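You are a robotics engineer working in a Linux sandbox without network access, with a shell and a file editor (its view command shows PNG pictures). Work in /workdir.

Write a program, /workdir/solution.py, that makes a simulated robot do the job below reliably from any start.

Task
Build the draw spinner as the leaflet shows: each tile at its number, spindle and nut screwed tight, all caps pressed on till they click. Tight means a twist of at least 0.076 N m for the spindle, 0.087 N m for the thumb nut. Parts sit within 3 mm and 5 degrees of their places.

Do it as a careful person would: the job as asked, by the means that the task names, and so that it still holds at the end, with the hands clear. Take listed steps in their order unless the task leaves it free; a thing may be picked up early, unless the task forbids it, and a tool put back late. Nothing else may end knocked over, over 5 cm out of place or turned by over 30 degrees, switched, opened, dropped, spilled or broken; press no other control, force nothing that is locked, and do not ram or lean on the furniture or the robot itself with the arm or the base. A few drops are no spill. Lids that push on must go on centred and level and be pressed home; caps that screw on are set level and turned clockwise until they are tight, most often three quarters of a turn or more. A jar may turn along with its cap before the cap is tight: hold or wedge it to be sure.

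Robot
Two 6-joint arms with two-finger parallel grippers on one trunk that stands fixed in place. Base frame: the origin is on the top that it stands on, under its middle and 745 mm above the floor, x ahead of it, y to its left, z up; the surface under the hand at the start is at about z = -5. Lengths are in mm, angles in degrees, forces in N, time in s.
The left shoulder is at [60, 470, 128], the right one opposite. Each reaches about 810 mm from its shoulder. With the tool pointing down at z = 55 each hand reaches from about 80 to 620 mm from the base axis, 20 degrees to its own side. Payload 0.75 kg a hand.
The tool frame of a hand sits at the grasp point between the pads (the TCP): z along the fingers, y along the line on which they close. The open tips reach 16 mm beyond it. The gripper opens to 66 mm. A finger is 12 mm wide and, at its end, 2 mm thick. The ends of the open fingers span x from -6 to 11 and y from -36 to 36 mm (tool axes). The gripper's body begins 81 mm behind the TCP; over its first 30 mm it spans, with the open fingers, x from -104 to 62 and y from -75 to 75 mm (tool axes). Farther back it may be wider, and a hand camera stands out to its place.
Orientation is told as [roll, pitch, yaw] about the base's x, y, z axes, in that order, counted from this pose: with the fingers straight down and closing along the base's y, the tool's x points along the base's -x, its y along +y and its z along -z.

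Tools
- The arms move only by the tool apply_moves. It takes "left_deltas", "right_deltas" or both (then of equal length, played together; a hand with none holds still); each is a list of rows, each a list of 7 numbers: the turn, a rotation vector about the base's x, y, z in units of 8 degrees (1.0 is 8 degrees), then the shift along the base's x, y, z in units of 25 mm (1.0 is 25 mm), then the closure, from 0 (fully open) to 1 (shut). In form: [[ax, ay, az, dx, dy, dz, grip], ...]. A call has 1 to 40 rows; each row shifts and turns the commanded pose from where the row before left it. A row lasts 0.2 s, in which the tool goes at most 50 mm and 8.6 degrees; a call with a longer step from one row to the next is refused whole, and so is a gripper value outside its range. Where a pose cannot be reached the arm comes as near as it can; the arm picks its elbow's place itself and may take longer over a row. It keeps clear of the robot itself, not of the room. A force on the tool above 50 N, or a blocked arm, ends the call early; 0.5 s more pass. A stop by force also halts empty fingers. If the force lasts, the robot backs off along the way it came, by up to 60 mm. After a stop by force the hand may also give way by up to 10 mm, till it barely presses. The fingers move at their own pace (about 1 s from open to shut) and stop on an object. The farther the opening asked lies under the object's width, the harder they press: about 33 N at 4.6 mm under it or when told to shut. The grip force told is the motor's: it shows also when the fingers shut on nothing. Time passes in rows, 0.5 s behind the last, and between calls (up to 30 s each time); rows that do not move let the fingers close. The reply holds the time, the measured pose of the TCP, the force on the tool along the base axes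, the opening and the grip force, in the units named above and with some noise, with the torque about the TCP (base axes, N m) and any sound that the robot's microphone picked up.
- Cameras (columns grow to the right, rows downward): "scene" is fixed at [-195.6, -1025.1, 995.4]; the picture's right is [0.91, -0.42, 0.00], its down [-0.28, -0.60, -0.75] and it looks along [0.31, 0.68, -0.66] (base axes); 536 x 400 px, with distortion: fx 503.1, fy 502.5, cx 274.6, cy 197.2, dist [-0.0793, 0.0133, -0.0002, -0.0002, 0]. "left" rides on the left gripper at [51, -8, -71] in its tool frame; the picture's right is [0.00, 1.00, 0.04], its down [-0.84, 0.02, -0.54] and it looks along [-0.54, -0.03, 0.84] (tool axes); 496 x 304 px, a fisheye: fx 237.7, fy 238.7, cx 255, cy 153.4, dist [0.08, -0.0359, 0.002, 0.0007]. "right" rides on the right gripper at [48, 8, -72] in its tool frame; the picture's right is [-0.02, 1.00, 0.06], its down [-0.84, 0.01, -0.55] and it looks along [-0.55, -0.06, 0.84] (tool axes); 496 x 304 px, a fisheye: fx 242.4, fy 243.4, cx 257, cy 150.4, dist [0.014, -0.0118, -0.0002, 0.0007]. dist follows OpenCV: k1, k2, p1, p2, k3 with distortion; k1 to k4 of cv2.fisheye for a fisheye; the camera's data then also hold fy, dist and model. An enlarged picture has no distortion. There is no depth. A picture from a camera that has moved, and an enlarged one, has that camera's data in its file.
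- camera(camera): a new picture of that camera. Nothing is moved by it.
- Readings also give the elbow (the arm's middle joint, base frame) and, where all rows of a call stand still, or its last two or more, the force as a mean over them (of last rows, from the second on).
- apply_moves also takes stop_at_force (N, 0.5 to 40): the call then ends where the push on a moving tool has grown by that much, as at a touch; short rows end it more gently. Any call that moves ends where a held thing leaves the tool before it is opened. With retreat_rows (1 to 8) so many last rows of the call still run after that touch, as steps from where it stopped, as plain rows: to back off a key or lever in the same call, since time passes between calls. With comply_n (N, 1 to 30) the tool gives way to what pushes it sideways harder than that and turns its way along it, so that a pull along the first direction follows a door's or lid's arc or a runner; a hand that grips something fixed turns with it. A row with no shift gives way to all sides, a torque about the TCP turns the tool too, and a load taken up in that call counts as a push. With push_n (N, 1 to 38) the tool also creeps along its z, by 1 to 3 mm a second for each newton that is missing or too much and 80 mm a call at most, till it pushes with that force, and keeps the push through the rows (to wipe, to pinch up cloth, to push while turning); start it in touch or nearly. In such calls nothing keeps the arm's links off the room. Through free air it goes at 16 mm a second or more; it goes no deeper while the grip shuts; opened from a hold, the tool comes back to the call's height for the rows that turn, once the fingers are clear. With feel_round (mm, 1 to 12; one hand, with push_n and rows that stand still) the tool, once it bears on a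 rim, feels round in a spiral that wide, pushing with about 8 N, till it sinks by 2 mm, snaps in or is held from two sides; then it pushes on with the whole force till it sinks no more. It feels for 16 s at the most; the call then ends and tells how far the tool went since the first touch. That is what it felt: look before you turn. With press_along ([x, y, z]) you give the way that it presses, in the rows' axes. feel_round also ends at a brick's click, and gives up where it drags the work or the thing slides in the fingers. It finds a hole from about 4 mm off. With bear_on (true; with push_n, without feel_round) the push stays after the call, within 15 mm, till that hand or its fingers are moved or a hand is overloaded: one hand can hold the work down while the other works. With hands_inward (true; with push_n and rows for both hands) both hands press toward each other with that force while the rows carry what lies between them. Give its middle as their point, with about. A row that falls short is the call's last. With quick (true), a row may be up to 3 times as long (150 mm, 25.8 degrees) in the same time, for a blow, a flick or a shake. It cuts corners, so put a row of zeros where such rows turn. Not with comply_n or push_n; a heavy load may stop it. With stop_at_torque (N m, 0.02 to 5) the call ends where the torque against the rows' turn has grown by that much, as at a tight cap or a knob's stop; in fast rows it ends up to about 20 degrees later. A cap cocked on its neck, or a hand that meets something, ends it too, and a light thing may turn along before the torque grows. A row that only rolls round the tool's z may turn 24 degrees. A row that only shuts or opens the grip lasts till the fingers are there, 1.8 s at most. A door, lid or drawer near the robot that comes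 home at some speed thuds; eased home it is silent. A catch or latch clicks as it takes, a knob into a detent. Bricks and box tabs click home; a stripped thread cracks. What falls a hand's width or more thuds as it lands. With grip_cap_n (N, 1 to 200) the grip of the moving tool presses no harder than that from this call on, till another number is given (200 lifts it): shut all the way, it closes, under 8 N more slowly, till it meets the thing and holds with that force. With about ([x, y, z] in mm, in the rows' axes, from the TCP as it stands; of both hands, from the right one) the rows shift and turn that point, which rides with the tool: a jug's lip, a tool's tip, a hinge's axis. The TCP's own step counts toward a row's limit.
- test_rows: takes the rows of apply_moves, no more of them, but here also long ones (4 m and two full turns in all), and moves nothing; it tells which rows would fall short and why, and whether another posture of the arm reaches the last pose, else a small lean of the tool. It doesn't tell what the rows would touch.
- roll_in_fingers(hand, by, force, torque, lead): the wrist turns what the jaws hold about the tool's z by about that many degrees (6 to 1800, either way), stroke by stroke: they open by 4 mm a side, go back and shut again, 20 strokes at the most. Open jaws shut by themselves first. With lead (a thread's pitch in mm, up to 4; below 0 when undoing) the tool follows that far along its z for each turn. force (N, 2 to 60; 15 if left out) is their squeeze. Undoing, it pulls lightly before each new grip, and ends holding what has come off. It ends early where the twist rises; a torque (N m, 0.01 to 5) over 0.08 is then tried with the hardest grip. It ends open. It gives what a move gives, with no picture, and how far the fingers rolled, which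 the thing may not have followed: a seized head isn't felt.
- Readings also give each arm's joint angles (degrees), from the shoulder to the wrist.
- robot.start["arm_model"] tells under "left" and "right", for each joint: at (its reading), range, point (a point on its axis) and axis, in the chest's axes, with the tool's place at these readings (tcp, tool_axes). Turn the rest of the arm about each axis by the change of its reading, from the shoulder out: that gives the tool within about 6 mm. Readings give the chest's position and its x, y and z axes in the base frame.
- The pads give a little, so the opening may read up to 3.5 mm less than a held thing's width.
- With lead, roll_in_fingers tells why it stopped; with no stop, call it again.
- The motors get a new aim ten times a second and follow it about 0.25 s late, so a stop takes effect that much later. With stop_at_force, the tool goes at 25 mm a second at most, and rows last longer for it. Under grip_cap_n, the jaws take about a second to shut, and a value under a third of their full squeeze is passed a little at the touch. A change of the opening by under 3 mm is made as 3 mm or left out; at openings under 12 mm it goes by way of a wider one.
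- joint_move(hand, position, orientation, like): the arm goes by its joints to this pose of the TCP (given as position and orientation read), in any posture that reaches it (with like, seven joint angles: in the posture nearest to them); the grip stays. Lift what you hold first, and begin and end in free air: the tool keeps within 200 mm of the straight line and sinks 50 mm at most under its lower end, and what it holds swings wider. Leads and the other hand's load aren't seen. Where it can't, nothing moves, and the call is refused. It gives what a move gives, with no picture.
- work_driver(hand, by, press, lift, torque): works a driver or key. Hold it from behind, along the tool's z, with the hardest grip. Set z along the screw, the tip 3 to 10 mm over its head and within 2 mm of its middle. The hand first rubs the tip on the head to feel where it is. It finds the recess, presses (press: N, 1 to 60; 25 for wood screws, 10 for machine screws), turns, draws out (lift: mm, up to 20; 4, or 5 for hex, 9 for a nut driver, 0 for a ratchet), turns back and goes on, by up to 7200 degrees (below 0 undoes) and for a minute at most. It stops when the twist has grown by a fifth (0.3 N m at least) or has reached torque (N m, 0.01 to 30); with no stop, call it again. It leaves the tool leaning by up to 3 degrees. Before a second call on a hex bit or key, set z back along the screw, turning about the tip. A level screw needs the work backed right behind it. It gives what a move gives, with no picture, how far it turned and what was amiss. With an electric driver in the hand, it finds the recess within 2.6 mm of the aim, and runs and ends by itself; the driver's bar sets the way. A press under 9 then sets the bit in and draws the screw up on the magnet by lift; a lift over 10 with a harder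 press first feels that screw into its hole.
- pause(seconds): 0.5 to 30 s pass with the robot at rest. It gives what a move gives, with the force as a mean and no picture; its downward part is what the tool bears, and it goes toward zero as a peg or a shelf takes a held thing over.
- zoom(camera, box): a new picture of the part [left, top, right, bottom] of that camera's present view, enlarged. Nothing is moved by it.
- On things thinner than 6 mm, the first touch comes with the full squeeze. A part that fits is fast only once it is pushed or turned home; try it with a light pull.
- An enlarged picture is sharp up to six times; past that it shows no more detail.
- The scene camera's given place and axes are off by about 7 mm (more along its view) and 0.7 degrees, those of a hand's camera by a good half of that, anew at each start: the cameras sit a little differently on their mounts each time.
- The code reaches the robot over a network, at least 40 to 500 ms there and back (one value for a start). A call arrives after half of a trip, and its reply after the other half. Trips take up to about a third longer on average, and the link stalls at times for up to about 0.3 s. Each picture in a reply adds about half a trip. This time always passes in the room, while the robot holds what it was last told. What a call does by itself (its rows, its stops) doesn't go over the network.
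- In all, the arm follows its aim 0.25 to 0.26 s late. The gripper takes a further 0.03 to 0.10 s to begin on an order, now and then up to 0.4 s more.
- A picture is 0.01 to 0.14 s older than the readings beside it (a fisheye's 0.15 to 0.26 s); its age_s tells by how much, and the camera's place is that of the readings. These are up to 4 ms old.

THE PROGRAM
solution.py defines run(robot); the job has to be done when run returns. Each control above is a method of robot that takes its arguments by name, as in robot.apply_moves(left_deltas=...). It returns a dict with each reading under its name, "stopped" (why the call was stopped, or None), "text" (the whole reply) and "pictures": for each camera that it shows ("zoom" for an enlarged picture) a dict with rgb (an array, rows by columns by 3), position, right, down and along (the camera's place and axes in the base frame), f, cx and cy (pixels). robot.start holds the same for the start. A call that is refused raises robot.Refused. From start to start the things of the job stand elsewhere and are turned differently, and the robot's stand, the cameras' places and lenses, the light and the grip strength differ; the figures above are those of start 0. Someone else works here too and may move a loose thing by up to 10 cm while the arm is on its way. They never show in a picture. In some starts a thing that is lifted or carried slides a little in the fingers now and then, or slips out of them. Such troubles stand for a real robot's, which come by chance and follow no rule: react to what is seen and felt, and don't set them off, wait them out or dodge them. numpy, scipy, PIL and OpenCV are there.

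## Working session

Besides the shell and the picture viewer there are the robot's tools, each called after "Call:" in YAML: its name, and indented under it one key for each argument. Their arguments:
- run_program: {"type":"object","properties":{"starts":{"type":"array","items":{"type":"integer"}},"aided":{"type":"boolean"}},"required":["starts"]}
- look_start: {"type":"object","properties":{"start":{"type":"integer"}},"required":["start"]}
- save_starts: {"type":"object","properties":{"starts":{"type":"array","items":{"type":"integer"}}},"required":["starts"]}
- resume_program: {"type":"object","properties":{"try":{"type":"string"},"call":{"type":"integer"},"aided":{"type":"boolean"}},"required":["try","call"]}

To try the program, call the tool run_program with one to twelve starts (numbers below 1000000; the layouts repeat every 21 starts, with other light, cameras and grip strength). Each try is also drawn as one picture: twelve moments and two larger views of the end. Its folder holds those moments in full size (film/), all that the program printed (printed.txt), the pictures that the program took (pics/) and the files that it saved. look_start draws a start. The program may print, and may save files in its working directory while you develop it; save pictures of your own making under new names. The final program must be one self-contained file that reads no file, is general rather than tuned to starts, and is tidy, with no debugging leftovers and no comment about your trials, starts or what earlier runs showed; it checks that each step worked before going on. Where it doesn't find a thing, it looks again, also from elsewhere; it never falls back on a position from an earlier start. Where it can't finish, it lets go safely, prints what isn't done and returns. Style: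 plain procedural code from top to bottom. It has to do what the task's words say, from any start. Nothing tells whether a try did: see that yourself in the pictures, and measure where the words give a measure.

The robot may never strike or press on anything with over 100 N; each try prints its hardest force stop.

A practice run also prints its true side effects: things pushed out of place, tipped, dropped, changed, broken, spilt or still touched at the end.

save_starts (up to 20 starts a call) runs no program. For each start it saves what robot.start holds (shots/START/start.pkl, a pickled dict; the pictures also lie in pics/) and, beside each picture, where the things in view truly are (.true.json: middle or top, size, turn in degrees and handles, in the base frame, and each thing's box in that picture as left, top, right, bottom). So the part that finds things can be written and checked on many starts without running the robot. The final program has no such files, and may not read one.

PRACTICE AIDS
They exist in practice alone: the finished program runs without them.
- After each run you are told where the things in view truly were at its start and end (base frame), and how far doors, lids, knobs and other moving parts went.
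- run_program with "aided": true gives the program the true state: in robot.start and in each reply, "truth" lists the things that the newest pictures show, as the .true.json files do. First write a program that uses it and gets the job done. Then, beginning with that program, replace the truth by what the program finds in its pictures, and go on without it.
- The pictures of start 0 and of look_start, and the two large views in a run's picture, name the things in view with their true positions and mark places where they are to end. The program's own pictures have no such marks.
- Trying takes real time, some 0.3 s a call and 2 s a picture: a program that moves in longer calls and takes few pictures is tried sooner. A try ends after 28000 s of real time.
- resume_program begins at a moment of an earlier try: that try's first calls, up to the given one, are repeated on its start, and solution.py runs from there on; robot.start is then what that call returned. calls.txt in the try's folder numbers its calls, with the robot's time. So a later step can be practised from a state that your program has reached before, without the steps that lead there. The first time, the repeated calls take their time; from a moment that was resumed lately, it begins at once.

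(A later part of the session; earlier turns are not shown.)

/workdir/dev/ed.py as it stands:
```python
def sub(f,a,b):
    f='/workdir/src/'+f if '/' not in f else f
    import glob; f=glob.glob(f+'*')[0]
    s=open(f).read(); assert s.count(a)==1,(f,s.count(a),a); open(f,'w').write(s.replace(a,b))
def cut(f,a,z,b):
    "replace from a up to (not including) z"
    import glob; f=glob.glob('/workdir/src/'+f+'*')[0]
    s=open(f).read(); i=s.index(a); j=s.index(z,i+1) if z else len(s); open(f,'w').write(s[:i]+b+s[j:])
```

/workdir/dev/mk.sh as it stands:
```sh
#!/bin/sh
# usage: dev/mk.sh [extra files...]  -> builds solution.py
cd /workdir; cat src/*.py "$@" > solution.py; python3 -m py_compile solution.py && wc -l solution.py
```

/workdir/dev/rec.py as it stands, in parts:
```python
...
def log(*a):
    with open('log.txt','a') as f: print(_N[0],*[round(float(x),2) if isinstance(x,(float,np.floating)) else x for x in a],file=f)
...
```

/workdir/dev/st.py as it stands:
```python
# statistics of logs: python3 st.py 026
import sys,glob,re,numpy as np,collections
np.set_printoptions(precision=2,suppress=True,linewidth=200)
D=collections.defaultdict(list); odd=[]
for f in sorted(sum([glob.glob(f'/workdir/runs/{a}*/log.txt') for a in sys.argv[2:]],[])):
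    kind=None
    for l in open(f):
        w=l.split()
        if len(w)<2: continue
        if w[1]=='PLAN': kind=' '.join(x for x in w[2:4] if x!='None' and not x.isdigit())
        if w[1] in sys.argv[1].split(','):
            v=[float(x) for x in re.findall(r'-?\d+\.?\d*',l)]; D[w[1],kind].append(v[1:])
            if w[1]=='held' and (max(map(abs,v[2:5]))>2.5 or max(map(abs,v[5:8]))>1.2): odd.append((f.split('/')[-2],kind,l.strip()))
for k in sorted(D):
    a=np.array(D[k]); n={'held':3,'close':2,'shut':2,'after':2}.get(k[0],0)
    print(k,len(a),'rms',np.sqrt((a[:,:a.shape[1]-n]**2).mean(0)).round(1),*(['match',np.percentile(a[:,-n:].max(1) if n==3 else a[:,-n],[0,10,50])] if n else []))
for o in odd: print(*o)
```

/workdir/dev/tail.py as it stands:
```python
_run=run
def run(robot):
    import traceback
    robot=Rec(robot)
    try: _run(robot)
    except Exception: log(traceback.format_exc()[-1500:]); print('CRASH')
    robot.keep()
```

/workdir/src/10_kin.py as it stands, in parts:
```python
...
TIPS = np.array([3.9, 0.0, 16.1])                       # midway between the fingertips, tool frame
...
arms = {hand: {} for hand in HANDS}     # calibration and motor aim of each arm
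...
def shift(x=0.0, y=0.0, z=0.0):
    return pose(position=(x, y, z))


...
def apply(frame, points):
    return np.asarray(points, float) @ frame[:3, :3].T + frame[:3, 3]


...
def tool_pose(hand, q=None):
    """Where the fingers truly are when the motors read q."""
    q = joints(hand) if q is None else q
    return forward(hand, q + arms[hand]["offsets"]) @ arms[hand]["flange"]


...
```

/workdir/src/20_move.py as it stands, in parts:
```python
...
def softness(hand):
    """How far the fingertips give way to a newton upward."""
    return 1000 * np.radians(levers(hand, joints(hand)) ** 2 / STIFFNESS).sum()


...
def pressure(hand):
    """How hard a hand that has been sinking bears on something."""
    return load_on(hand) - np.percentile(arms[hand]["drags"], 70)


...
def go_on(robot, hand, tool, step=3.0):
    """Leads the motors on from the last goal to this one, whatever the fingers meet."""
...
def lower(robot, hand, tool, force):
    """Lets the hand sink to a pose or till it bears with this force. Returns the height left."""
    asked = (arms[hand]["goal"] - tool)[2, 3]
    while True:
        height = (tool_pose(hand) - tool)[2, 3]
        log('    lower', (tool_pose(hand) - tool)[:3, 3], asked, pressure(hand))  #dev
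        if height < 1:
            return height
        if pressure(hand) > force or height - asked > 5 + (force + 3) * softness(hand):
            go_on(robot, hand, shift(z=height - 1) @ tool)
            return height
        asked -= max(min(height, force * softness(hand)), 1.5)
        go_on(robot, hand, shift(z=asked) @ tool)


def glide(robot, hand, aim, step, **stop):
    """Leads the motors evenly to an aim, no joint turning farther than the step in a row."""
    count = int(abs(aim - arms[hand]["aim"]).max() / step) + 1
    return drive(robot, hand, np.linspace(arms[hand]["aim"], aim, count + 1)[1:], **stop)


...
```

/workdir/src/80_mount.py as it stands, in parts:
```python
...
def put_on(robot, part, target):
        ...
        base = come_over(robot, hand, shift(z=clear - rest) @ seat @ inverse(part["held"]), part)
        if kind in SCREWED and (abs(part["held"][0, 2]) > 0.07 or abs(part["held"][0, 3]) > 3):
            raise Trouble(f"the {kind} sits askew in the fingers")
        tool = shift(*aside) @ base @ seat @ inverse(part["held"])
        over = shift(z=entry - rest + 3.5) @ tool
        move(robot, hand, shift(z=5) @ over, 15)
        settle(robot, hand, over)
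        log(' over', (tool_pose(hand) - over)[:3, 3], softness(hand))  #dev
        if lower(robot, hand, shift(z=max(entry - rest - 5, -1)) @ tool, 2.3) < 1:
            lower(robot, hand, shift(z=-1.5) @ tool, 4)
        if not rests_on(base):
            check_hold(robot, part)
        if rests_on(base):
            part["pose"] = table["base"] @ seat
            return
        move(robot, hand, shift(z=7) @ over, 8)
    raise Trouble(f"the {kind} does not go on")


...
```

```bash
cd /workdir; for s in 42 45; do echo == $s; grep -E "TROUBLE|STUCK|NO CLICK|BASE AGAIN|TRAVEL COST|Error" runs/033_start$s/log.txt | cut -c1-220; done; grep -n -B8 -A3 "TROUBLE" runs/033_start42/log.txt | cut -c1-200 | head -60; cd dev; python3 st.py held,close,shut,after,ON 033
```

```text
== 42
139 TROUBLE the left arm was stopped: stopped in row 3 (left hand): the held thing left the tool; the commanded pose is now the measured one [([333.2, -223.6, -17.4], -73.0, 0)]
162 TROUBLE the left arm was stopped: stopped in row 3 (left hand): the held thing left the tool; the commanded pose is now the measured one [([338.3, -215.9, -17.4], -60.0, 0)]
573  STUCK [ 0.1 -0.1  4.5] [-2.6, -3.3, 3.9]
574  STUCK [ 0.1 -0.1  4.5] [-2.6, -3.3, 3.9]
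643  STUCK [ 0.2 -0.4  3.6] [1.5, -0.8, 5.1]
644  STUCK [ 0.2 -0.4  3.6] [1.5, -0.8, 5.1]
== 45
557 TROUBLE the stud cap is no longer where it was [([-57.1, 75.5, 20.7], -150.0, 0)]
875  STUCK [-0.2 -0.7  4.1] [-4.4, -7.6, -2.7]
876  STUCK [-0.2 -0.7  4.1] [-4.4, -7.6, -2.7]
892  STUCK [-0.5 -1.6 43.6] [-4.4, -8.3, -4.9]
893  STUCK [-0.6 -1.7 43.7] [-4.4, -8.3, -4.9]
896 BASE AGAIN [-0.1  0.  -0.   0.5  0.1  0.2]
918  STUCK [ 0.1 -1.2  3.6] [-2.4, -6.3, -3.9]
919  STUCK [ 0.  -1.4  3.7] [-2.4, -6.3, -3.9]
944  STUCK [ 0.7 -1.   4. ] [-5.4, -10.6, -2.1]
945  STUCK [ 0.7 -1.   4. ] [-5.4, -10.6, -2.1]
963  STUCK [-0.7 -1.7 44.9] [-3.8, -7.3, -3.0]
964  STUCK [-0.8 -1.9 45. ] [-3.8, -7.3, -3.0]
51-130     lower [-0.2 -0.6 16.7] 18.0 -0.47
52-131     lower [ 0.3 -0.8 11.7] 13.7 -1.09
53-132     lower [-0.2 -0.6  8.2] 9.42 0.05
54-133     lower [-0.7 -0.7  4.4] 5.18 -1.28
55-134     lower [-0.8 -0.8  0. ] 0.98 0.34
56-134  at [-0.8 -0.8  0. ]
57-136  shut 55.0 33.1 [ 0.2 -0.2 -0.1  0.9  0.1  0.1] 0.81 0.87
58-138 ! apply_moves stopped in row 3 (left hand): the held thing left the tool; the commanded pose is now the measured one
59:139 TROUBLE the left arm was stopped: stopped in row 3 (left hand): the held thing left the tool; the commanded pose is now the measured one [([333.2, -223.6, -17.4], -73.0, 0)]
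60-147 search left [434.6 362.9 204.4]
61-147  found tile 2 [392.8 377.4  -0.9] 0.88
62-147 PLAN tile 2 left 97.44 97.44 lean 0 None [379.5 373.2  -7.9] [309.9 -17.3  19.4]
--
65-153     lower [-0.6 -0.4 17.6] 18.0 -2.12
66-154     lower [-0.1 -0.7 12.9] 13.63 -0.66
67-155     lower [-0.2 -0.6  8.9] 9.29 -0.2
68-156     lower [-0.5 -0.3  5. ] 4.99 -0.48
69-157     lower [-0.6  0.5 -0.3] 0.71 0.22
70-157  at [-0.6  0.5 -0.3]
71-159  shut 55.0 32.8 [ 0.2 -0.1  0.6  0.7 -0.1  0.1] 0.79 0.87
72-161 ! apply_moves stopped in row 3 (left hand): the held thing left the tool; the commanded pose is now the measured one
73:162 TROUBLE the left arm was stopped: stopped in row 3 (left hand): the held thing left the tool; the commanded pose is now the measured one [([338.3, -215.9, -17.4], -60.0, 0)]
74-170 search left [431.3 363.4 204.4]
75-170  found tile 2 [383.4 378.9  -0.5] 0.88
76-170 PLAN tile 2 left 97.17 97.17 lean 0 None [371.3 371.9  -7.5] [309.9 -17.3  19.4]
('ON', 'arrow') 4 rms [ 0.6  0.6  0.6  6.4 13.8  3.3]
('ON', 'bearing') 4 rms [0.6 0.1 0.1 1.3 0.7 6.3]
('ON', 'end cap') 4 rms [0.5 0.8 0.2 3.9 2.7 7.4]
('ON', 'spacer') 4 rms [0.4 0.1 1.9 4.5 5.9 7. ]
('ON', 'spindle') 4 rms [0.4 1.3 0.4 1.8 2.9 5.6]
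('ON', 'stud cap') 20 rms [0.4 0.5 0.6 1.4 1.9 5.4]
('ON', 'thumb nut') 4 rms [0.9 0.7 1.1 2.8 4.9 6.4]
('ON', 'tile') 20 rms [0.6 0.5 0.7 2.8 3.5 6.6]
('after', 'arrow') 2 rms [0.7 0.5 1.1] match [0.75 0.75 0.77]
('after', 'bearing') 2 rms [0.2 0.7 0.8] match [0.5  0.5  0.51]
('after', 'end cap') 2 rms [0.4 0.2 0.4] match [0.96 0.96 0.98]
('after', 'spacer') 2 rms [0.5 0.3 0.7] match [0.86 0.86 0.89]
('after', 'spindle') 2 rms [0.7 0.8 0.4] match [0.49 0.5  0.52]
('after', 'stud cap') 10 rms [0.2 0.3 0.4] match [0.65 0.67 0.77]
('after', 'thumb nut') 2 rms [0.3 0.9 1.2] match [0.6  0.62 0.68]
('after', 'tile') 10 rms [0.8 0.8 1.1] match [0.51 0.55 0.74]
('close', 'arrow') 2 rms [0.1 0.1 0.1 0.5 0.1 0.8] match [0.87 0.87 0.89]
('close', 'bearing') 2 rms [0.  0.1 0.  1.  0.3 1.6] match [0.79 0.8  0.82]
('close', 'end cap') 2 rms [0.1 0.  0.  0.5 0.7 0.5] match [0.93 0.94 0.96]
('close', 'spacer') 2 rms [0.  0.  0.  0.3 0.9 0.4] match [0.85 0.86 0.88]
('close', 'spindle') 3 rms [0.1 0.  0.  1.5 1.2 0.1] match [0.54 0.54 0.56]
('close', 'stud cap') 13 rms [0.1 0.  0.  2.7 1.7 0.6] match [0.   0.84 0.9 ]
('close', 'thumb nut') 3 rms [0.1 0.  0.  2.3 1.4 0.6] match [0.66 0.68 0.75]
('close', 'tile') 15 rms [0.1 0.1 0.3 1.6 1.5 1.1] match [0.59 0.74 0.82]
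('held', 'arrow') 2 rms [27.7  0.2  1.2  0.1  1.6  0.1  2.7] match [0.83 0.83 0.84]
('held', 'bearing') 12 rms [27.6  0.   0.6  0.   0.1  0.   0.1] match [0.6  0.66 0.88]
('held', 'end cap') 2 rms [18.9  0.1  0.1  0.   0.1  0.   0.1] match [0.91 0.92 0.96]
('held', 'spacer') 2 rms [22.7  0.   0.   0.   0.   0.   0. ] match [0.83 0.83 0.83]
('held', 'spindle') 3 rms [25.3  0.   1.6  0.   0.3  0.   0.4] match [0.74 0.75 0.78]
('held', 'stud cap') 16 rms [14.8  0.   0.   0.   0.   0.   0.1] match [0.87 0.89 0.96]
('held', 'thumb nut') 3 rms [28.9  0.   0.   0.   0.   0.   0. ] match [0.71 0.72 0.75]
('held', 'tile') 13 rms [55.   0.1  0.7  0.2  0.9  0.   2.6] match [0.66 0.77 0.83]
('shut', 'arrow') 2 rms [27.7 32.9  0.4  0.2  0.2  0.2  1.3  0.1] match [0.77 0.78 0.83]
('shut', 'bearing') 2 rms [28.2 33.1  0.1  0.1  0.   0.9  0.7  0.2] match [0.9 0.9 0.9]
('shut', 'end cap') 2 rms [18.9 32.9  0.3  0.2  0.   0.8  0.8  0.4] match [0.88 0.88 0.89]
('shut', 'spacer') 2 rms [22.7 33.1  0.2  0.1  0.   0.6  0.2  0.2] match [0.73 0.74 0.79]
('shut', 'spindle') 3 rms [25.3 33.1  1.   0.5  0.   1.3  0.7  0.2] match [0.47 0.51 0.66]
('shut', 'stud cap') 12 rms [14.8 33.1  0.2  0.1  0.   0.7  0.7  0.2] match [0.89 0.92 0.96]
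('shut', 'thumb nut') 3 rms [28.9 33.3  0.1  0.4  0.   0.9  0.5  0.5] match [0.72 0.73 0.75]
('shut', 'tile') 15 rms [55.  32.9  0.2  0.3  0.3  0.8  0.4  0.3] match [0.65 0.7  0.81]
033_start42 tile 360  held 55.0 [ 0.   2.4  0.6 -3.3 -0.1  9.4] 0.15 0.24 0.83
033_start42 arrow 835  held 27.8 [-0.1 -1.7  0.1  2.2  0.   3.8] 0.14 0.78 0.83
033_start45 spindle 753  held 25.4 [ 0.  -2.7 -0.   0.5  0.  -0.7] 0.54 0.74 0.72
```

```bash
cd /workdir && awk '$1>=858 && $1<=894' runs/033_start45/log.txt | cut -c1-170; echo; awk '$1>=566 && $1<=574' runs/033_start42/log.txt | cut -c1-170;  echo; awk '$1>=636 && $1<=644' runs/033_start42/log.txt | cut -c1-170; cat dev/tr.py
```

```text
859     settle [ 1.3 -0.7 -3.1] 0.45
860     settle [ 0.2  0.  -0.1] 0.66
860  over [ 0.2  0.1 -0.1] 1.86
860     lower [0.2 0.1 8.4] 8.5 -2.61
861     lower [-0.1 -0.5  4.7] 4.23 -1.98
862     lower [0.  0.1 2. ] -0.04 -2.14
863     lower [ 0.2  0.1 -1.1] -2.0 0.02
863     lower [ 0.2  0.1 59.4] 58.5 0.02
864     lower [ 0.4  0.2 52.7] 51.06 -1.8
865     lower [ 0.4  0.6 45.9] 43.62 -0.92
866     lower [ 0.3 -0.2 39.7] 36.16 -1.21
867     lower [ 0.2 -0.3 35.2] 28.72 0.01
868     lower [ 0.1 -0.1 27.4] 21.28 -0.82
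869     lower [ 0.3 -0.4 23.6] 13.84 0.28
870     lower [ 0.4 -0.4 18.2] 6.39 0.4
871     lower [ 0.4 -0.4 14.2] -1.07 0.85
872     lower [ 0.4 -0.2  6.5] -8.52 -0.07
873     lower [ 0.4 -0.   1.7] -15.01 3.79
874     lower [ 0.4 -0.   1.7] -16.69 4.67
875  STUCK [-0.2 -0.7  4.1] [-4.4, -7.6, -2.7]
876  held 27.6 [-0.   0.1  0.   0.  -0.   0. ] 0.57 0.56 0.6
876  STUCK [-0.2 -0.7  4.1] [-4.4, -7.6, -2.7]
880  held 27.6 [-0.   0.7 -0.   0.1 -0.  -0.1] 0.78 0.89 0.89
881  base [-0.   0.  -0.   0.   0.1 -0.1] [56 57 36 36]
883     settle [ 0.  -2.2 -3.7] -1.36
884     settle [ 0.3 -0.1  0.3] 1.54
884  over [ 0.3 -0.2  0.3] 1.88
884     lower [ 0.3 -0.2  8.8] 8.5 -1.72
885     lower [0.7 0.3 5.9] 4.18 -1.72
886     lower [0.7 0.8 3.3] -0.16 -0.85
887     lower [ 1.   0.5 -1. ] -3.49 -2.21
887     lower [ 1.   0.5 59.5] 57.01 -2.21
888     lower [ 0.9  0.8 52. ] 49.45 -1.32
889     lower [ 0.8  0.3 45.6] 41.89 -3.02
890     lower [ 1.1  1.2 42.8] 34.34 3.73
891     lower [ 1.1  1.2 42.7] 26.74 6.75
892  STUCK [-0.5 -1.6 43.6] [-4.4, -8.3, -4.9]
893  held 27.6 [ 0.1  1.  -0.   0.1 -0.  -0.1] 0.64 0.76 0.71
893  STUCK [-0.6 -1.7 43.7] [-4.4, -8.3, -4.9]

567     settle [ 0.1 -0.7 -1. ] 2.6
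568     settle [0.6 0.5 1.1] 3.49
569     settle [-0.4  0.3 -0.7] 3.0
569  over [-0.3  0.3 -0.7] 1.29
569     lower [-0.3  0.3  7.8] 8.5 0.08
570     lower [-0.3 -0.1  6.2] 5.54 0.52
571     lower [-0.1  0.4  3.5] 2.58 0.62
572     lower [0.1 0.1 3. ] -0.39 4.62
573  STUCK [ 0.1 -0.1  4.5] [-2.6, -3.3, 3.9]
574  held 14.7 [ 0. -0.  0. -0. -0. -0.] 0.87 0.87 0.61
574  STUCK [ 0.1 -0.1  4.5] [-2.6, -3.3, 3.9]

636     settle [ 0.6  0.1 -0.5] 3.85
637     settle [-1.  -0.4 -1. ] 3.74
638     settle [-1.1 -0.4 -0.7] 3.8
639     settle [ 0.3  0.2 -0.5] 4.06
639  over [ 0.3  0.2 -0.5] 1.05
639     lower [0.3 0.2 8. ] 8.5 0.8
640     lower [0.  0.1 6.3] 6.09 0.51
641     lower [ 0.1 -0.1  3.8] 3.68 -0.31
642     lower [ 0.3 -0.3  2.1] 1.29 3.33
643  STUCK [ 0.2 -0.4  3.6] [1.5, -0.8, 5.1]
644  held 15.0 [-0.  0. -0.  0. -0.  0.] 0.96 0.94 0.71
644  STUCK [ 0.2 -0.4  3.6] [1.5, -0.8, 5.1]
# trace calls: python3 tr.py run hand lo hi
exec(open("lib.py").read())
import sys
run,h,lo,hi=sys.argv[1],sys.argv[2],int(sys.argv[3]),int(sys.argv[4])
calibrated(run); A={}
with open(f'/workdir/runs/{run}/state.pkl','rb') as f:
    while True:
        try: n,a,t=pickle.load(f)
        except EOFError: break
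        A[n]=(a,t)
np.set_printoptions(precision=1)
for n,name,kw,r,t in load(run):
    if lo<=n<=hi and name in('apply_moves','joint_move'):
        now.update(r); a=A[n][0][h]; q=joints(h)
        print(n,len(kw.get(h+'_deltas',[])),(apply(tool_pose(h),TIPS)-A[n][1]['base'][:3,3]),'lag',np.array2string(a['aim']-q,precision=2),r[h+'_force'],r[h+'_torque'][2],r[h+'_width'],q.round() if n==lo or len(sys.argv)>5 else '', a['drift'] if n==lo else '')
```

```bash
cd /workdir/dev && grep "PLAN bear" ../runs/033_start45/log.txt; python3 tr.py 033_start45 right 858 893 | cut -c1-170;  awk '$1>=895 && $1<=990' ../runs/033_start45/log.txt | grep -v settle| cut -c1-100 | tail -22
```

```text
836 PLAN bearing None right 30.6 30.6 lean -10 None [ 404.4 -250.2   -7.1] [351.4  23.4  43.3]
858 2 [-0.4 -0.  97.8] lag [ 0.05 -0.44 -0.99 -0.05  0.38  0.24] [-7.9, -13.2, -4.4] 0.12 27.6 [59. 38. 36.  2. 82. -3.] [-0.   0.5  0.1 -0.  -0.2  0.1]
859 9 [ 1.5 -0.2 90.9] lag [ 0.17  1.07  0.12 -0.03  0.19 -0.3 ] [8.3, 12.7, 0.4] -0.11 27.6  
860 9 [ 0.4  0.5 93.9] lag [ 0.14  1.18  0.43  0.01 -0.05 -0.22] [8.9, 14.4, 0.7] -0.12 27.6  
861 3 [ 0.1 -0.  90.2] lag [ 0.14  0.98  0.18  0.03  0.   -0.3 ] [10.6, 19.1, 1.2] -0.06 27.6  
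862 3 [ 0.3  0.6 87.5] lag [ 0.12  1.07  0.62  0.03 -0.25 -0.31] [8.9, 13.0, 1.0] -0.1 27.6  
863 2 [ 0.4  0.5 84.4] lag [ 0.13  1.16  0.6   0.01 -0.23 -0.18] [10.0, 18.2, 3.0] -0.12 27.6  
864 4 [ 0.6  0.7 77.7] lag [ 0.14  1.12  0.65  0.01 -0.22 -0.25] [9.8, 15.5, 1.0] -0.09 27.6  
865 4 [ 0.6  1.1 71. ] lag [ 0.14  1.1   0.74 -0.01 -0.24 -0.13] [8.3, 15.5, 1.7] -0.12 27.6  
866 4 [ 0.5  0.3 64.7] lag [ 0.16  0.96  0.73  0.   -0.46 -0.18] [8.3, 13.4, 1.3] -0.09 27.6  
867 4 [ 0.5  0.2 60.2] lag [ 0.13  0.74  0.86  0.08 -0.73 -0.12] [6.5, 10.4, 2.6] -0.06 27.6  
868 4 [ 0.4  0.4 52.5] lag [ 0.12  0.56  0.46  0.06 -0.3  -0.09] [6.1, 9.0, 1.7] -0.11 27.6  
869 4 [ 0.6  0.2 48.7] lag [ 0.16  0.3   0.68  0.04 -0.68 -0.04] [3.2, 5.1, 3.1] -0.08 27.6  
870 4 [ 0.8  0.2 43.3] lag [ 0.14  0.01  0.53  0.13 -0.61 -0.06] [2.6, 2.2, 3.4] -0.11 27.6  
871 4 [ 0.8  0.3 39.3] lag [ 0.15 -0.24  0.73  0.1  -0.97  0.06] [-0.8, -0.5, 4.2] -0.07 27.6  
872 4 [ 0.8  0.4 31.5] lag [ 0.14 -0.17  0.82  0.1  -1.09  0.07] [-1.2, -2.5, 3.5] 0.03 27.6  
873 4 [ 0.8  0.6 26.7] lag [ 0.13 -0.24  1.02  0.1  -1.35  0.07] [0.2, 0.6, 7.0] 0.05 27.6  
874 2 [ 0.8  0.6 26.7] lag [ 0.13 -0.33  1.18  0.1  -1.6   0.07] [-1.3, -2.8, 8.3] -0.03 27.6  
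875 8 [-0.1 -0.3 30.6] lag [ 0.17  0.53  0.2  -0.08 -0.28  0.17] [-4.4, -7.6, -2.7] 0.06 27.6  
877 11 [  1.    1.1 103.9] lag [ 0.03 -0.17  0.   -0.04 -0.12  0.4 ] [-9.7, -17.0, -4.9] 0.09 27.6  
878 2 [  0.5   1.6 100. ] lag [-0.11  0.75  1.19  0.1  -0.44 -0.41] [5.4, 9.7, 1.9] 0.01 27.6  
879 0 [ 0.4  1.3 99.9] lag [-0.04  0.49  0.44 -0.02 -0.35  0.07] [4.5, 7.0, 1.6] -0.06 27.6  
882 2 [-0.4 -0.1 95.8] lag [-0.11  0.82 -0.09 -0.05  0.28  0.03] [10.2, 18.7, 2.3] -0.11 27.6  
883 9 [ 0.3 -1.6 90.4] lag [ 0.07  1.07  0.17  0.14 -0.25 -0.12] [4.7, 8.4, -1.4] -0.11 27.6  
884 9 [ 0.5  0.5 94.5] lag [ 0.11  0.74 -0.25  0.05  0.26 -0.25] [10.7, 16.8, 1.6] -0.07 27.6  
885 3 [ 1.   1.  91.6] lag [ 0.13  0.72 -0.04  0.03  0.23 -0.21] [9.2, 16.6, 1.5] -0.06 27.6  
886 3 [ 1.   1.5 89. ] lag [ 0.1   0.75  0.34  0.03 -0.02 -0.23] [8.7, 14.6, 2.3] -0.08 27.6  
887 3 [ 1.3  1.3 84.7] lag [ 0.15  0.74  0.12 -0.01  0.17 -0.05] [8.8, 15.7, 0.8] -0.11 27.6  
888 4 [ 1.2  1.6 77.2] lag [ 0.13  0.68  0.03  0.01  0.32 -0.14] [7.8, 14.4, 1.5] -0.13 27.6  
889 4 [ 1.1  1.  70.8] lag [ 0.16  0.52 -0.04 -0.03  0.22  0.02] [5.7, 10.1, -0.2] -0.08 27.6  
890 4 [ 1.5  2.1 67.9] lag [ 0.14  0.4   0.61 -0.02 -0.25 -0.09] [7.2, 11.7, 6.4] -0.12 27.6  
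891 4 [ 1.5  2.2 67.8] lag [ 0.15 -0.24  0.83 -0.08 -0.61  0.05] [4.8, 8.3, 9.6] -0.07 27.6  
892 7 [-0.3 -1.  70.3] lag [ 0.13  0.14 -0.75 -0.01  0.25 -0.  ] [-4.4, -8.3, -4.9] -0.05 27.6  
963  STUCK [-0.7 -1.7 44.9] [-3.8, -7.3, -3.0]
964  held 27.6 [ 0.1  1.3  0.   0.1  0.  -0.1] 0.64 0.82 0.74
964  STUCK [-0.8 -1.9 45. ] [-3.8, -7.3, -3.0]
968  held 27.6 [-0. -0.  0.  0.  0. -0.] 0.84 0.88 0.87
969  base [ 0.  -0.  -0.  -0.2  0.2 -0. ] [44 46 32 32]
977  over [-0.  -0.6 -0.1] 1.93
977     lower [-0.  -0.6  8.4] 8.5 -2.41
978     lower [0.6 0.1 7. ] 4.06 0.07
979     lower [0.8 0.1 2.6] -0.41 0.69
980     lower [0.7 0.2 0.4] -3.02 0.69
980     lower [ 0.7  0.2 60.9] 57.48 0.69
981     lower [ 0.7 -0.  50.9] 49.71 -0.24
982     lower [ 0.8  0.1 43.9] 41.96 0.68
983     lower [ 0.8 -0.2 36.5] 34.21 0.32
984     lower [ 0.8 -0.2 28.9] 26.47 1.04
985     lower [ 1.5  0.8 21.2] 18.75 0.46
986     lower [ 0.8 -0.  13.2] 11.01 0.28
987     lower [1.1 0.  5.2] 3.31 1.52
988     lower [1.2 0.6 1.6] -1.87 2.25
989     lower [1.4 0.9 1.6] -3.44 4.56
990  ON [ 0.8 -0.   0.1] [0.1, -0.7, 3.8]
990  ON [ 0.8 -0.   0.1] [0.1, -0.7, 3.8]
```

```bash
cd /workdir/dev && python3 - <<'EOF'
from ed import *
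cut('20','''    asked = (arms[hand]["goal"] - tool)[2, 3]''','''def glide''','''    asked = (arms[hand]["goal"] - tool)[:3, 3]
    while True:
        off, give = apply(tool_pose(hand) - tool, TIPS), softness(hand)
        log('    lower', off, asked, pressure(hand))  #dev
        if off[2] < 1:
            return off[2]
        if pressure(hand) > force or off[2] - asked[2] > 8 + (force + 3) * give:
            go_on(robot, hand, shift(z=max(pressure(hand), force) * give) @ arms[hand]["goal"])
            return off[2]
        asked[:2] -= 0.5 * (off[:2] - np.clip(off[:2], -0.5, 0.5))
        asked[2] -= max(min(off[2], force * give), 1.5)
        go_on(robot, hand, shift(*asked) @ tool)


''')
sub('80','''        if lower(robot, hand, shift(z=max(entry - rest - 5, -1)) @ tool, 2.3) < 1:
            lower(robot, hand, shift(z=-1.5) @ tool, 4)
''','''        if lower(robot, hand, shift(z=max(entry - rest - 5, -1)) @ tool, 2.3) < 3:
            any(lower(robot, hand, shift(z=-1.5) @ tool, force) < 3.5 for force in (3.5, 4.5, 5.5))
''')
EOF
./mk.sh dev/rec.py dev/tail.py
cat > sm.sh <<'EOF'
#!/bin/sh
# summary of runs: sm.sh 034
cd /workdir/runs; for d in $1_start*; do echo "== $d: $(grep -c DONE $d/log.txt) steps"; grep -E "TROUBLE|STUCK|NO CLICK|BASE AGAIN|TRAVEL COST|Error|FAILED" $d/log.txt | awk '{k=$2; if (k=="STUCK" && last=="STUCK" && $1==n+1) next; last=k; n=$1; print}' | sed 's/stopped in row.*held thing left the tool; the commanded pose is now the measured one/DROP/' | cut -c1-150; done
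EOF
chmod +x sm.sh
```

```text
1798 solution.py
```

Call:
run_program:
  starts: [46,49,51,52,53,54]
  aided: true

```text
start 46: the program ran to its end; ended at 2434 s after 1244 calls; force stops 0; side effects: none; picture: runs/034_start46/film.png
truly, at the start (base frame, mm): yellow team tile middle [474.0, 320.0, 4.0], turned 24.0 degrees; green team tile middle [541.0, -343.0, 4.0], turned 57.0 degrees; red team tile middle [273.0, 256.0, 4.0], turned -110.0 degrees; blue team tile middle [454.0, 220.0, 4.0], turned -79.0 degrees; purple team tile middle [120.0, 126.0, 4.0], turned 122.0 degrees; ball bearing middle [256.0, -339.0, 2.0], turned -25.0 degrees; spinner arrow middle [233.0, 396.0, 7.0], turned 42.0 degrees; white spacer middle [240.0, -137.0, 2.0], turned 14.0 degrees; brass stud cap middle [113.0, -201.0, 4.0], turned 3.0 degrees; brass stud cap middle [320.0, -463.0, 4.0], turned 148.0 degrees; brass stud cap middle [143.0, -223.0, 4.0], turned -75.0 degrees; brass stud cap middle [505.0, -116.0, 4.0], turned 83.0 degrees; brass stud cap middle [308.0, -326.0, 4.0], turned -132.0 degrees; spindle middle [486.0, -154.0, 41.0], turned -72.0 degrees; thumb nut middle [194.0, -340.0, 3.0], turned -68.0 degrees; green end cap middle [345.0, -385.0, 5.0], turned 139.0 degrees
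truly, at the end (base frame, mm): yellow team tile middle [273.0, 19.0, 29.0], turned -79.0 degrees; green team tile middle [307.0, 90.0, 29.0], turned -151.0 degrees; red team tile middle [383.0, 80.0, 29.0], turned 137.0 degrees; blue team tile middle [398.0, 4.0, 29.0], turned 64.0 degrees; purple team tile middle [329.0, -34.0, 29.0], turned -7.0 degrees; ball bearing middle [338.0, 31.0, 51.0], turned 137.0 degrees; spinner arrow middle [330.0, 34.0, 66.0], turned 160.0 degrees; white spacer middle [338.0, 31.0, 81.0], turned -3.0 degrees; brass stud cap middle [300.0, 102.0, 43.0], turned -12.0 degrees; brass stud cap middle [410.0, -3.0, 43.0], turned -25.0 degrees; brass stud cap middle [393.0, 90.0, 43.0], turned -39.0 degrees; brass stud cap middle [327.0, -47.0, 43.0], turned -109.0 degrees; brass stud cap middle [259.0, 18.0, 43.0], turned -110.0 degrees; spindle middle [338.0, 32.0, 66.0], turned 102.0 degrees; thumb nut middle [338.0, 32.0, 93.0], turned -148.0 degrees; green end cap middle [338.0, 32.0, 110.0], turned -61.0 degrees
531 s: the fingers missed the tile
The spinner is built.

start 49: the program ran to its end; ended at 1920 s after 1010 calls; force stops 0; side effects: none; picture: runs/034_start49/film.png
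truly, at the start (base frame, mm): yellow team tile middle [234.0, 483.0, 6.0], turned -89.0 degrees; green team tile middle [443.0, 210.0, 6.0], turned -107.0 degrees; red team tile middle [350.0, 362.0, 6.0], turned -122.0 degrees; blue team tile middle [367.0, 223.0, 6.0], turned -106.0 degrees; purple team tile middle [253.0, 258.0, 6.0], turned 100.0 degrees; ball bearing middle [477.0, 100.0, 4.0], turned -42.0 degrees; spinner arrow middle [470.0, -290.0, 9.0], turned -97.0 degrees; white spacer middle [195.0, -305.0, 4.0], turned 83.0 degrees; brass stud cap middle [150.0, -60.0, 6.0], turned 89.0 degrees; brass stud cap middle [84.0, -46.0, 6.0], turned 86.0 degrees; brass stud cap middle [83.0, -154.0, 6.0], turned 53.0 degrees; brass stud cap middle [160.0, -225.0, 6.0], turned 93.0 degrees; brass stud cap middle [236.0, -208.0, 6.0], turned -66.0 degrees; spindle middle [292.0, -205.0, 9.0], turned 109.0 degrees; thumb nut middle [325.0, -288.0, 5.0], turned -146.0 degrees; green end cap middle [334.0, -379.0, 7.0], turned 155.0 degrees
truly, at the end (base frame, mm): yellow team tile middle [284.0, 22.0, 31.0], turned -114.0 degrees; green team tile middle [351.0, 60.0, 31.0], turned 174.0 degrees; red team tile middle [409.0, 9.0, 31.0], turned 102.0 degrees; blue team tile middle [377.0, -62.0, 31.0], turned 30.0 degrees; purple team tile middle [300.0, -54.0, 31.0], turned -42.0 degrees; ball bearing middle [344.0, -4.0, 53.0], turned -9.0 degrees; spinner arrow middle [351.0, 0.0, 68.0], turned 36.0 degrees; white spacer middle [344.0, -5.0, 83.0], turned -47.0 degrees; brass stud cap middle [271.0, 27.0, 45.0], turned 101.0 degrees; brass stud cap middle [291.0, -65.0, 45.0], turned -53.0 degrees; brass stud cap middle [352.0, 75.0, 45.0], turned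 20.0 degrees; brass stud cap middle [384.0, -74.0, 45.0], turned 77.0 degrees; brass stud cap middle [422.0, 12.0, 45.0], turned -30.0 degrees; spindle middle [344.0, -5.0, 68.0], turned 5.0 degrees; thumb nut middle [344.0, -5.0, 95.0], turned 80.0 degrees; green end cap middle [344.0, -5.0, 112.0], turned 149.0 degrees
The spinner is built.

start 51: the program ran to its end; ended at 1805 s after 1049 calls; force stops 0; side effects: none; picture: runs/034_start51/film.png
truly, at the start (base frame, mm): yellow team tile middle [371.0, 282.0, 5.0], turned -103.0 degrees; green team tile middle [499.0, 308.0, 5.0], turned 80.0 degrees; red team tile middle [192.0, 184.0, 5.0], turned -90.0 degrees; blue team tile middle [545.0, 196.0, 5.0], turned -73.0 degrees; purple team tile middle [425.0, -392.0, 5.0], turned -93.0 degrees; ball bearing middle [252.0, -511.0, 3.0], turned -157.0 degrees; spinner arrow middle [340.0, 136.0, 8.0], turned -77.0 degrees; white spacer middle [107.0, -161.0, 3.0], turned 148.0 degrees; brass stud cap middle [126.0, -362.0, 4.0], turned 111.0 degrees; brass stud cap middle [488.0, -195.0, 4.0], turned 12.0 degrees; brass stud cap middle [200.0, -339.0, 4.0], turned 135.0 degrees; brass stud cap middle [167.0, -350.0, 4.0], turned 169.0 degrees; brass stud cap middle [320.0, -466.0, 4.0], turned -54.0 degrees; spindle middle [338.0, -280.0, 7.0], turned -143.0 degrees; thumb nut middle [268.0, -372.0, 4.0], turned -91.0 degrees; green end cap middle [143.0, -288.0, 6.0], turned -132.0 degrees
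truly, at the end (base frame, mm): yellow team tile middle [307.0, -102.0, 30.0], turned -81.0 degrees; green team tile middle [343.0, -33.0, 30.0], turned -153.0 degrees; red team tile middle [420.0, -45.0, 30.0], turned 135.0 degrees; blue team tile middle [432.0, -122.0, 30.0], turned 63.0 degrees; purple team tile middle [362.0, -157.0, 30.0], turned -9.0 degrees; ball bearing middle [373.0, -91.0, 52.0], turned 56.0 degrees; spinner arrow middle [379.0, -99.0, 67.0], turned -52.0 degrees; white spacer middle [373.0, -92.0, 82.0], turned 125.0 degrees; brass stud cap middle [361.0, -171.0, 44.0], turned 12.0 degrees; brass stud cap middle [337.0, -21.0, 44.0], turned -96.0 degrees; brass stud cap middle [430.0, -35.0, 44.0], turned 12.0 degrees; brass stud cap middle [444.0, -128.0, 44.0], turned 35.0 degrees; brass stud cap middle [294.0, -104.0, 44.0], turned 0.0 degrees; spindle middle [373.0, -92.0, 67.0], turned -110.0 degrees; thumb nut middle [373.0, -92.0, 94.0], turned 103.0 degrees; green end cap middle [373.0, -92.0, 110.0], turned -99.0 degrees
The spinner is built.

start 52: the program ran to its end; ended at 1835 s after 1105 calls; force stops 0; side effects: none; picture: runs/034_start52/film.png
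truly, at the start (base frame, mm): yellow team tile middle [235.0, 180.0, 0.0], turned 4.0 degrees; green team tile middle [375.0, 165.0, 0.0], turned 97.0 degrees; red team tile middle [468.0, 198.0, 0.0], turned -111.0 degrees; blue team tile middle [428.0, 368.0, 0.0], turned 18.0 degrees; purple team tile middle [259.0, 352.0, 0.0], turned 19.0 degrees; ball bearing middle [222.0, -308.0, -2.0], turned -40.0 degrees; spinner arrow middle [339.0, -386.0, 3.0], turned -48.0 degrees; white spacer middle [87.0, -321.0, -2.0], turned -157.0 degrees; brass stud cap middle [154.0, -173.0, -1.0], turned 46.0 degrees; brass stud cap middle [57.0, -83.0, -1.0], turned -155.0 degrees; brass stud cap middle [90.0, -162.0, -1.0], turned 128.0 degrees; brass stud cap middle [162.0, -317.0, -1.0], turned -149.0 degrees; brass stud cap middle [239.0, -414.0, -1.0], turned -172.0 degrees; spindle middle [275.0, -175.0, 2.0], turned -117.0 degrees; thumb nut middle [450.0, -215.0, -1.0], turned -99.0 degrees; green end cap middle [64.0, -281.0, 1.0], turned 56.0 degrees
truly, at the end (base frame, mm): yellow team tile middle [222.0, 11.0, 25.0], turned -102.0 degrees; green team tile middle [281.0, 62.0, 25.0], turned -175.0 degrees; red team tile middle [347.0, 23.0, 25.0], turned 113.0 degrees; blue team tile middle [330.0, -54.0, 25.0], turned 42.0 degrees; purple team tile middle [253.0, -61.0, 25.0], turned -30.0 degrees; ball bearing middle [287.0, -5.0, 47.0], turned -173.0 degrees; spinner arrow middle [293.0, 2.0, 62.0], turned 48.0 degrees; brass stud cap middle [209.0, 14.0, 39.0], turned 49.0 degrees; brass stud cap middle [246.0, -73.0, 39.0], turned 81.0 degrees; brass stud cap middle [280.0, 76.0, 39.0], turned 86.0 degrees; brass stud cap middle [340.0, -64.0, 39.0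], turned 163.0 degrees; brass stud cap middle [360.0, 28.0, 39.0], turned 75.0 degrees; spindle middle [287.0, -4.0, 62.0], turned -35.0 degrees; thumb nut middle [287.0, -4.0, 89.0], turned -10.0 degrees; green end cap middle [287.0, -4.0, 105.0], turned -59.0 degrees
405 s: the tile is no longer where it was
1000 s: the right arm was stopped: stopped in row 3 (right hand): the held thing left the tool; the commanded pose is now the measured one
The spinner is built.

start 53: the program ran to its end; ended at 338 s after 231 calls; force stops 0; side effects: none; picture: runs/034_start53/film.png
truly, at the start (base frame, mm): yellow team tile middle [461.0, 167.0, 3.0], turned -120.0 degrees; green team tile middle [354.0, 173.0, 3.0], turned 78.0 degrees; red team tile middle [389.0, 299.0, 3.0], turned 136.0 degrees; blue team tile middle [527.0, -269.0, 3.0], turned -29.0 degrees; purple team tile middle [84.0, 195.0, 3.0], turned 161.0 degrees; ball bearing middle [269.0, -321.0, 1.0], turned -32.0 degrees; spinner arrow middle [261.0, 323.0, 6.0], turned -7.0 degrees; white spacer middle [45.0, -308.0, 1.0], turned 116.0 degrees; brass stud cap middle [226.0, -198.0, 2.0], turned 61.0 degrees; brass stud cap middle [296.0, -465.0, 2.0], turned 64.0 degrees; brass stud cap middle [50.0, -243.0, 2.0], turned -18.0 degrees; brass stud cap middle [174.0, -306.0, 2.0], turned -117.0 degrees; brass stud cap middle [78.0, -131.0, 2.0], turned 58.0 degrees; spindle middle [281.0, -253.0, 40.0], turned -76.0 degrees; thumb nut middle [326.0, -239.0, 2.0], turned -89.0 degrees; green end cap middle [219.0, -417.0, 4.0], turned 83.0 degrees
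truly, at the end (base frame, mm): yellow team tile middle [275.0, -42.0, 28.0], turned -99.0 degrees; green team tile middle [332.0, 11.0, 28.0], turned -172.0 degrees; red team tile middle [399.0, -26.0, 28.0], turned 116.0 degrees; blue team tile middle [527.0, -269.0, 3.0], turned -29.0 degrees; purple team tile middle [84.0, 195.0, 3.0], turned 161.0 degrees; ball bearing middle [269.0, -321.0, 1.0], turned -32.0 degrees; spinner arrow middle [261.0, 323.0, 6.0], turned -7.0 degrees; white spacer middle [45.0, -308.0, 1.0], turned 116.0 degrees; brass stud cap middle [226.0, -198.0, 2.0], turned 61.0 degrees; brass stud cap middle [296.0, -465.0, 2.0], turned 64.0 degrees; brass stud cap middle [50.0, -243.0, 2.0], turned -18.0 degrees; brass stud cap middle [174.0, -306.0, 2.0], turned -117.0 degrees; brass stud cap middle [78.0, -131.0, 2.0], turned 58.0 degrees; spindle middle [281.0, -253.0, 40.0], turned -76.0 degrees; thumb nut middle [326.0, -239.0, 2.0], turned -89.0 degrees; green end cap middle [219.0, -417.0, 4.0], turned 83.0 degrees
293 s: no hand can bring the tile to its place
300 s: no hand can bring the tile to its place
307 s: no hand can bring the tile to its place
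314 s: no hand can bring the tile to its place
321 s: no hand can bring the tile to its place
328 s: no hand can bring the tile to its place
Not done: tile 4, tile 5, stud cap 1, stud cap 2, stud cap 3, stud cap 4, stud cap 5, spindle, bearing, arrow, spacer, thumb nut, end cap

start 54: the program ran to its end; ended at 1245 s after 808 calls; force stops 0; side effects: none; picture: runs/034_start54/film.png
truly, at the start (base frame, mm): yellow team tile middle [458.0, 317.0, 7.0], turned 1.0 degrees; green team tile middle [519.0, 111.0, 7.0], turned -90.0 degrees; red team tile middle [173.0, 348.0, 7.0], turned 133.0 degrees; blue team tile middle [163.0, 109.0, 7.0], turned -2.0 degrees; purple team tile middle [451.0, -417.0, 7.0], turned -35.0 degrees; ball bearing middle [212.0, -380.0, 5.0], turned 90.0 degrees; spinner arrow middle [417.0, 174.0, 10.0], turned -134.0 degrees; white spacer middle [321.0, -295.0, 5.0], turned 101.0 degrees; brass stud cap middle [237.0, -211.0, 7.0], turned 174.0 degrees; brass stud cap middle [198.0, -281.0, 7.0], turned -30.0 degrees; brass stud cap middle [441.0, -207.0, 7.0], turned 6.0 degrees; brass stud cap middle [132.0, -333.0, 7.0], turned -172.0 degrees; brass stud cap middle [186.0, -58.0, 7.0], turned 15.0 degrees; spindle middle [370.0, -238.0, 10.0], turned 10.0 degrees; thumb nut middle [442.0, -520.0, 6.0], turned -128.0 degrees; green end cap middle [198.0, -425.0, 8.0], turned 1.0 degrees
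truly, at the end (base frame, mm): yellow team tile middle [284.0, -107.0, 32.0], turned -69.0 degrees; green team tile middle [304.0, -30.0, 32.0], turned -140.0 degrees; red team tile middle [381.0, -25.0, 32.0], turned 145.0 degrees; blue team tile middle [410.0, -98.0, 32.0], turned 74.0 degrees; purple team tile middle [351.0, -148.0, 32.0], turned 1.0 degrees; ball bearing middle [212.0, -380.0, 5.0], turned 90.0 degrees; spinner arrow middle [417.0, 174.0, 10.0], turned -134.0 degrees; white spacer middle [321.0, -295.0, 5.0], turned 101.0 degrees; brass stud cap middle [295.0, -20.0, 46.0], turned -171.0 degrees; brass stud cap middle [423.0, -102.0, 46.0], turned -27.0 degrees; brass stud cap middle [389.0, -14.0, 46.0], turned 33.0 degrees; brass stud cap middle [351.0, -162.0, 46.0], turned 101.0 degrees; brass stud cap middle [271.0, -111.0, 46.0], turned 5.0 degrees; spindle middle [340.0, -86.0, 40.0], turned 123.0 degrees; thumb nut middle [442.0, -520.0, 6.0], turned -128.0 degrees; green end cap middle [198.0, -425.0, 8.0], turned 1.0 degrees
268 s: the tile is no longer where it was
304 s: the left arm was stopped: stopped in row 5 (left hand): the held thing left the tool; the commanded pose is now the measured one
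973 s: the right arm was stopped: stopped in row 4 (right hand): the held thing left the tool; the commanded pose is now the measured one
1140 s: the fingers lost the spindle
1161 s: the fingers lost the spindle
1183 s: the fingers lost the spindle
1212 s: the fingers lost the spindle
1232 s: the fingers lost the spindle
Not done: spindle, bearing, arrow, spacer, thumb nut, end cap
```

```bash
cd /workdir/dev && ./sm.sh 034
```

```text
== 034_start46: 16 steps
294 TROUBLE the fingers missed the tile [([-73.0, -190.8, -18.3], 124.0, 0)]
641  STUCK [-0.6 -0.4  4.3] [-5.0, -7.0, -4.2]
693  NO CLICK 51.1 [-1.8 -2.7  0.4] [-3.9, -7.2, 41.7] [-0.3  0.2  0.4  0.9  0.2 -0. ]
== 034_start49: 16 steps
== 034_start51: 16 steps
1005  STUCK [-0.8 -0.4  3.7] [-7.2, -9.2, -3.9]
== 034_start52: 16 steps
269 TROUBLE the tile is no longer where it was [([-431.4, -224.9, -16.0], 17.0, 0)]
596  STUCK [-0.6 -0.6  4.8] [0.6, 0.8, 1.3]
608  STUCK [-0.2 -1.7  4.8] [-1.1, -2.9, -0.8]
612 BASE AGAIN [-0.2 -0.3 -0.2 -1.8  1.3  0.1]
661 TROUBLE the right arm was stopped: DROP [([23.8, 197.9, -14.0], -102.0, 98)]
== 034_start53: 3 steps
201 TROUBLE no hand can bring the tile to its place [([198.9, -17.7, -20.0], -29.0, 0)]
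206 TROUBLE no hand can bring the tile to its place [([198.9, -17.7, -20.0], -29.0, 0)]
211 TROUBLE no hand can bring the tile to its place [([198.9, -17.7, -20.0], -29.0, 0)]
216 TROUBLE no hand can bring the tile to its place [([198.9, -17.7, -20.0], -29.0, 0)]
221 TROUBLE no hand can bring the tile to its place [([198.9, -17.7, -20.0], -29.0, 0)]
226 TROUBLE no hand can bring the tile to its place [([198.9, -17.7, -20.0], -29.0, 0)]
== 034_start54: 10 steps
162 TROUBLE the tile is no longer where it was [([113.1, 368.4, -16.9], 133.0, 0)]
189 TROUBLE the left arm was stopped: DROP [([51.4, 298.4, -16.9], 147.0, 0)]
637 TROUBLE the right arm was stopped: DROP [([-6.2, 195.5, -13.9], 141.0, 98)]
737 TROUBLE the fingers lost the spindle [([8.0, -4.7, 16.1], 76.0, 87)]
752 TROUBLE the fingers lost the spindle [([7.1, -8.8, 16.1], 80.0, 87)]
768 TROUBLE the fingers lost the spindle [([9.9, 1.2, 16.1], 123.0, 86)]
787 TROUBLE the fingers lost the spindle [([9.9, -1.4, 16.1], 122.0, 86)]
802 TROUBLE the fingers lost the spindle [([10.6, -0.4, 16.1], 123.0, 86)]
```

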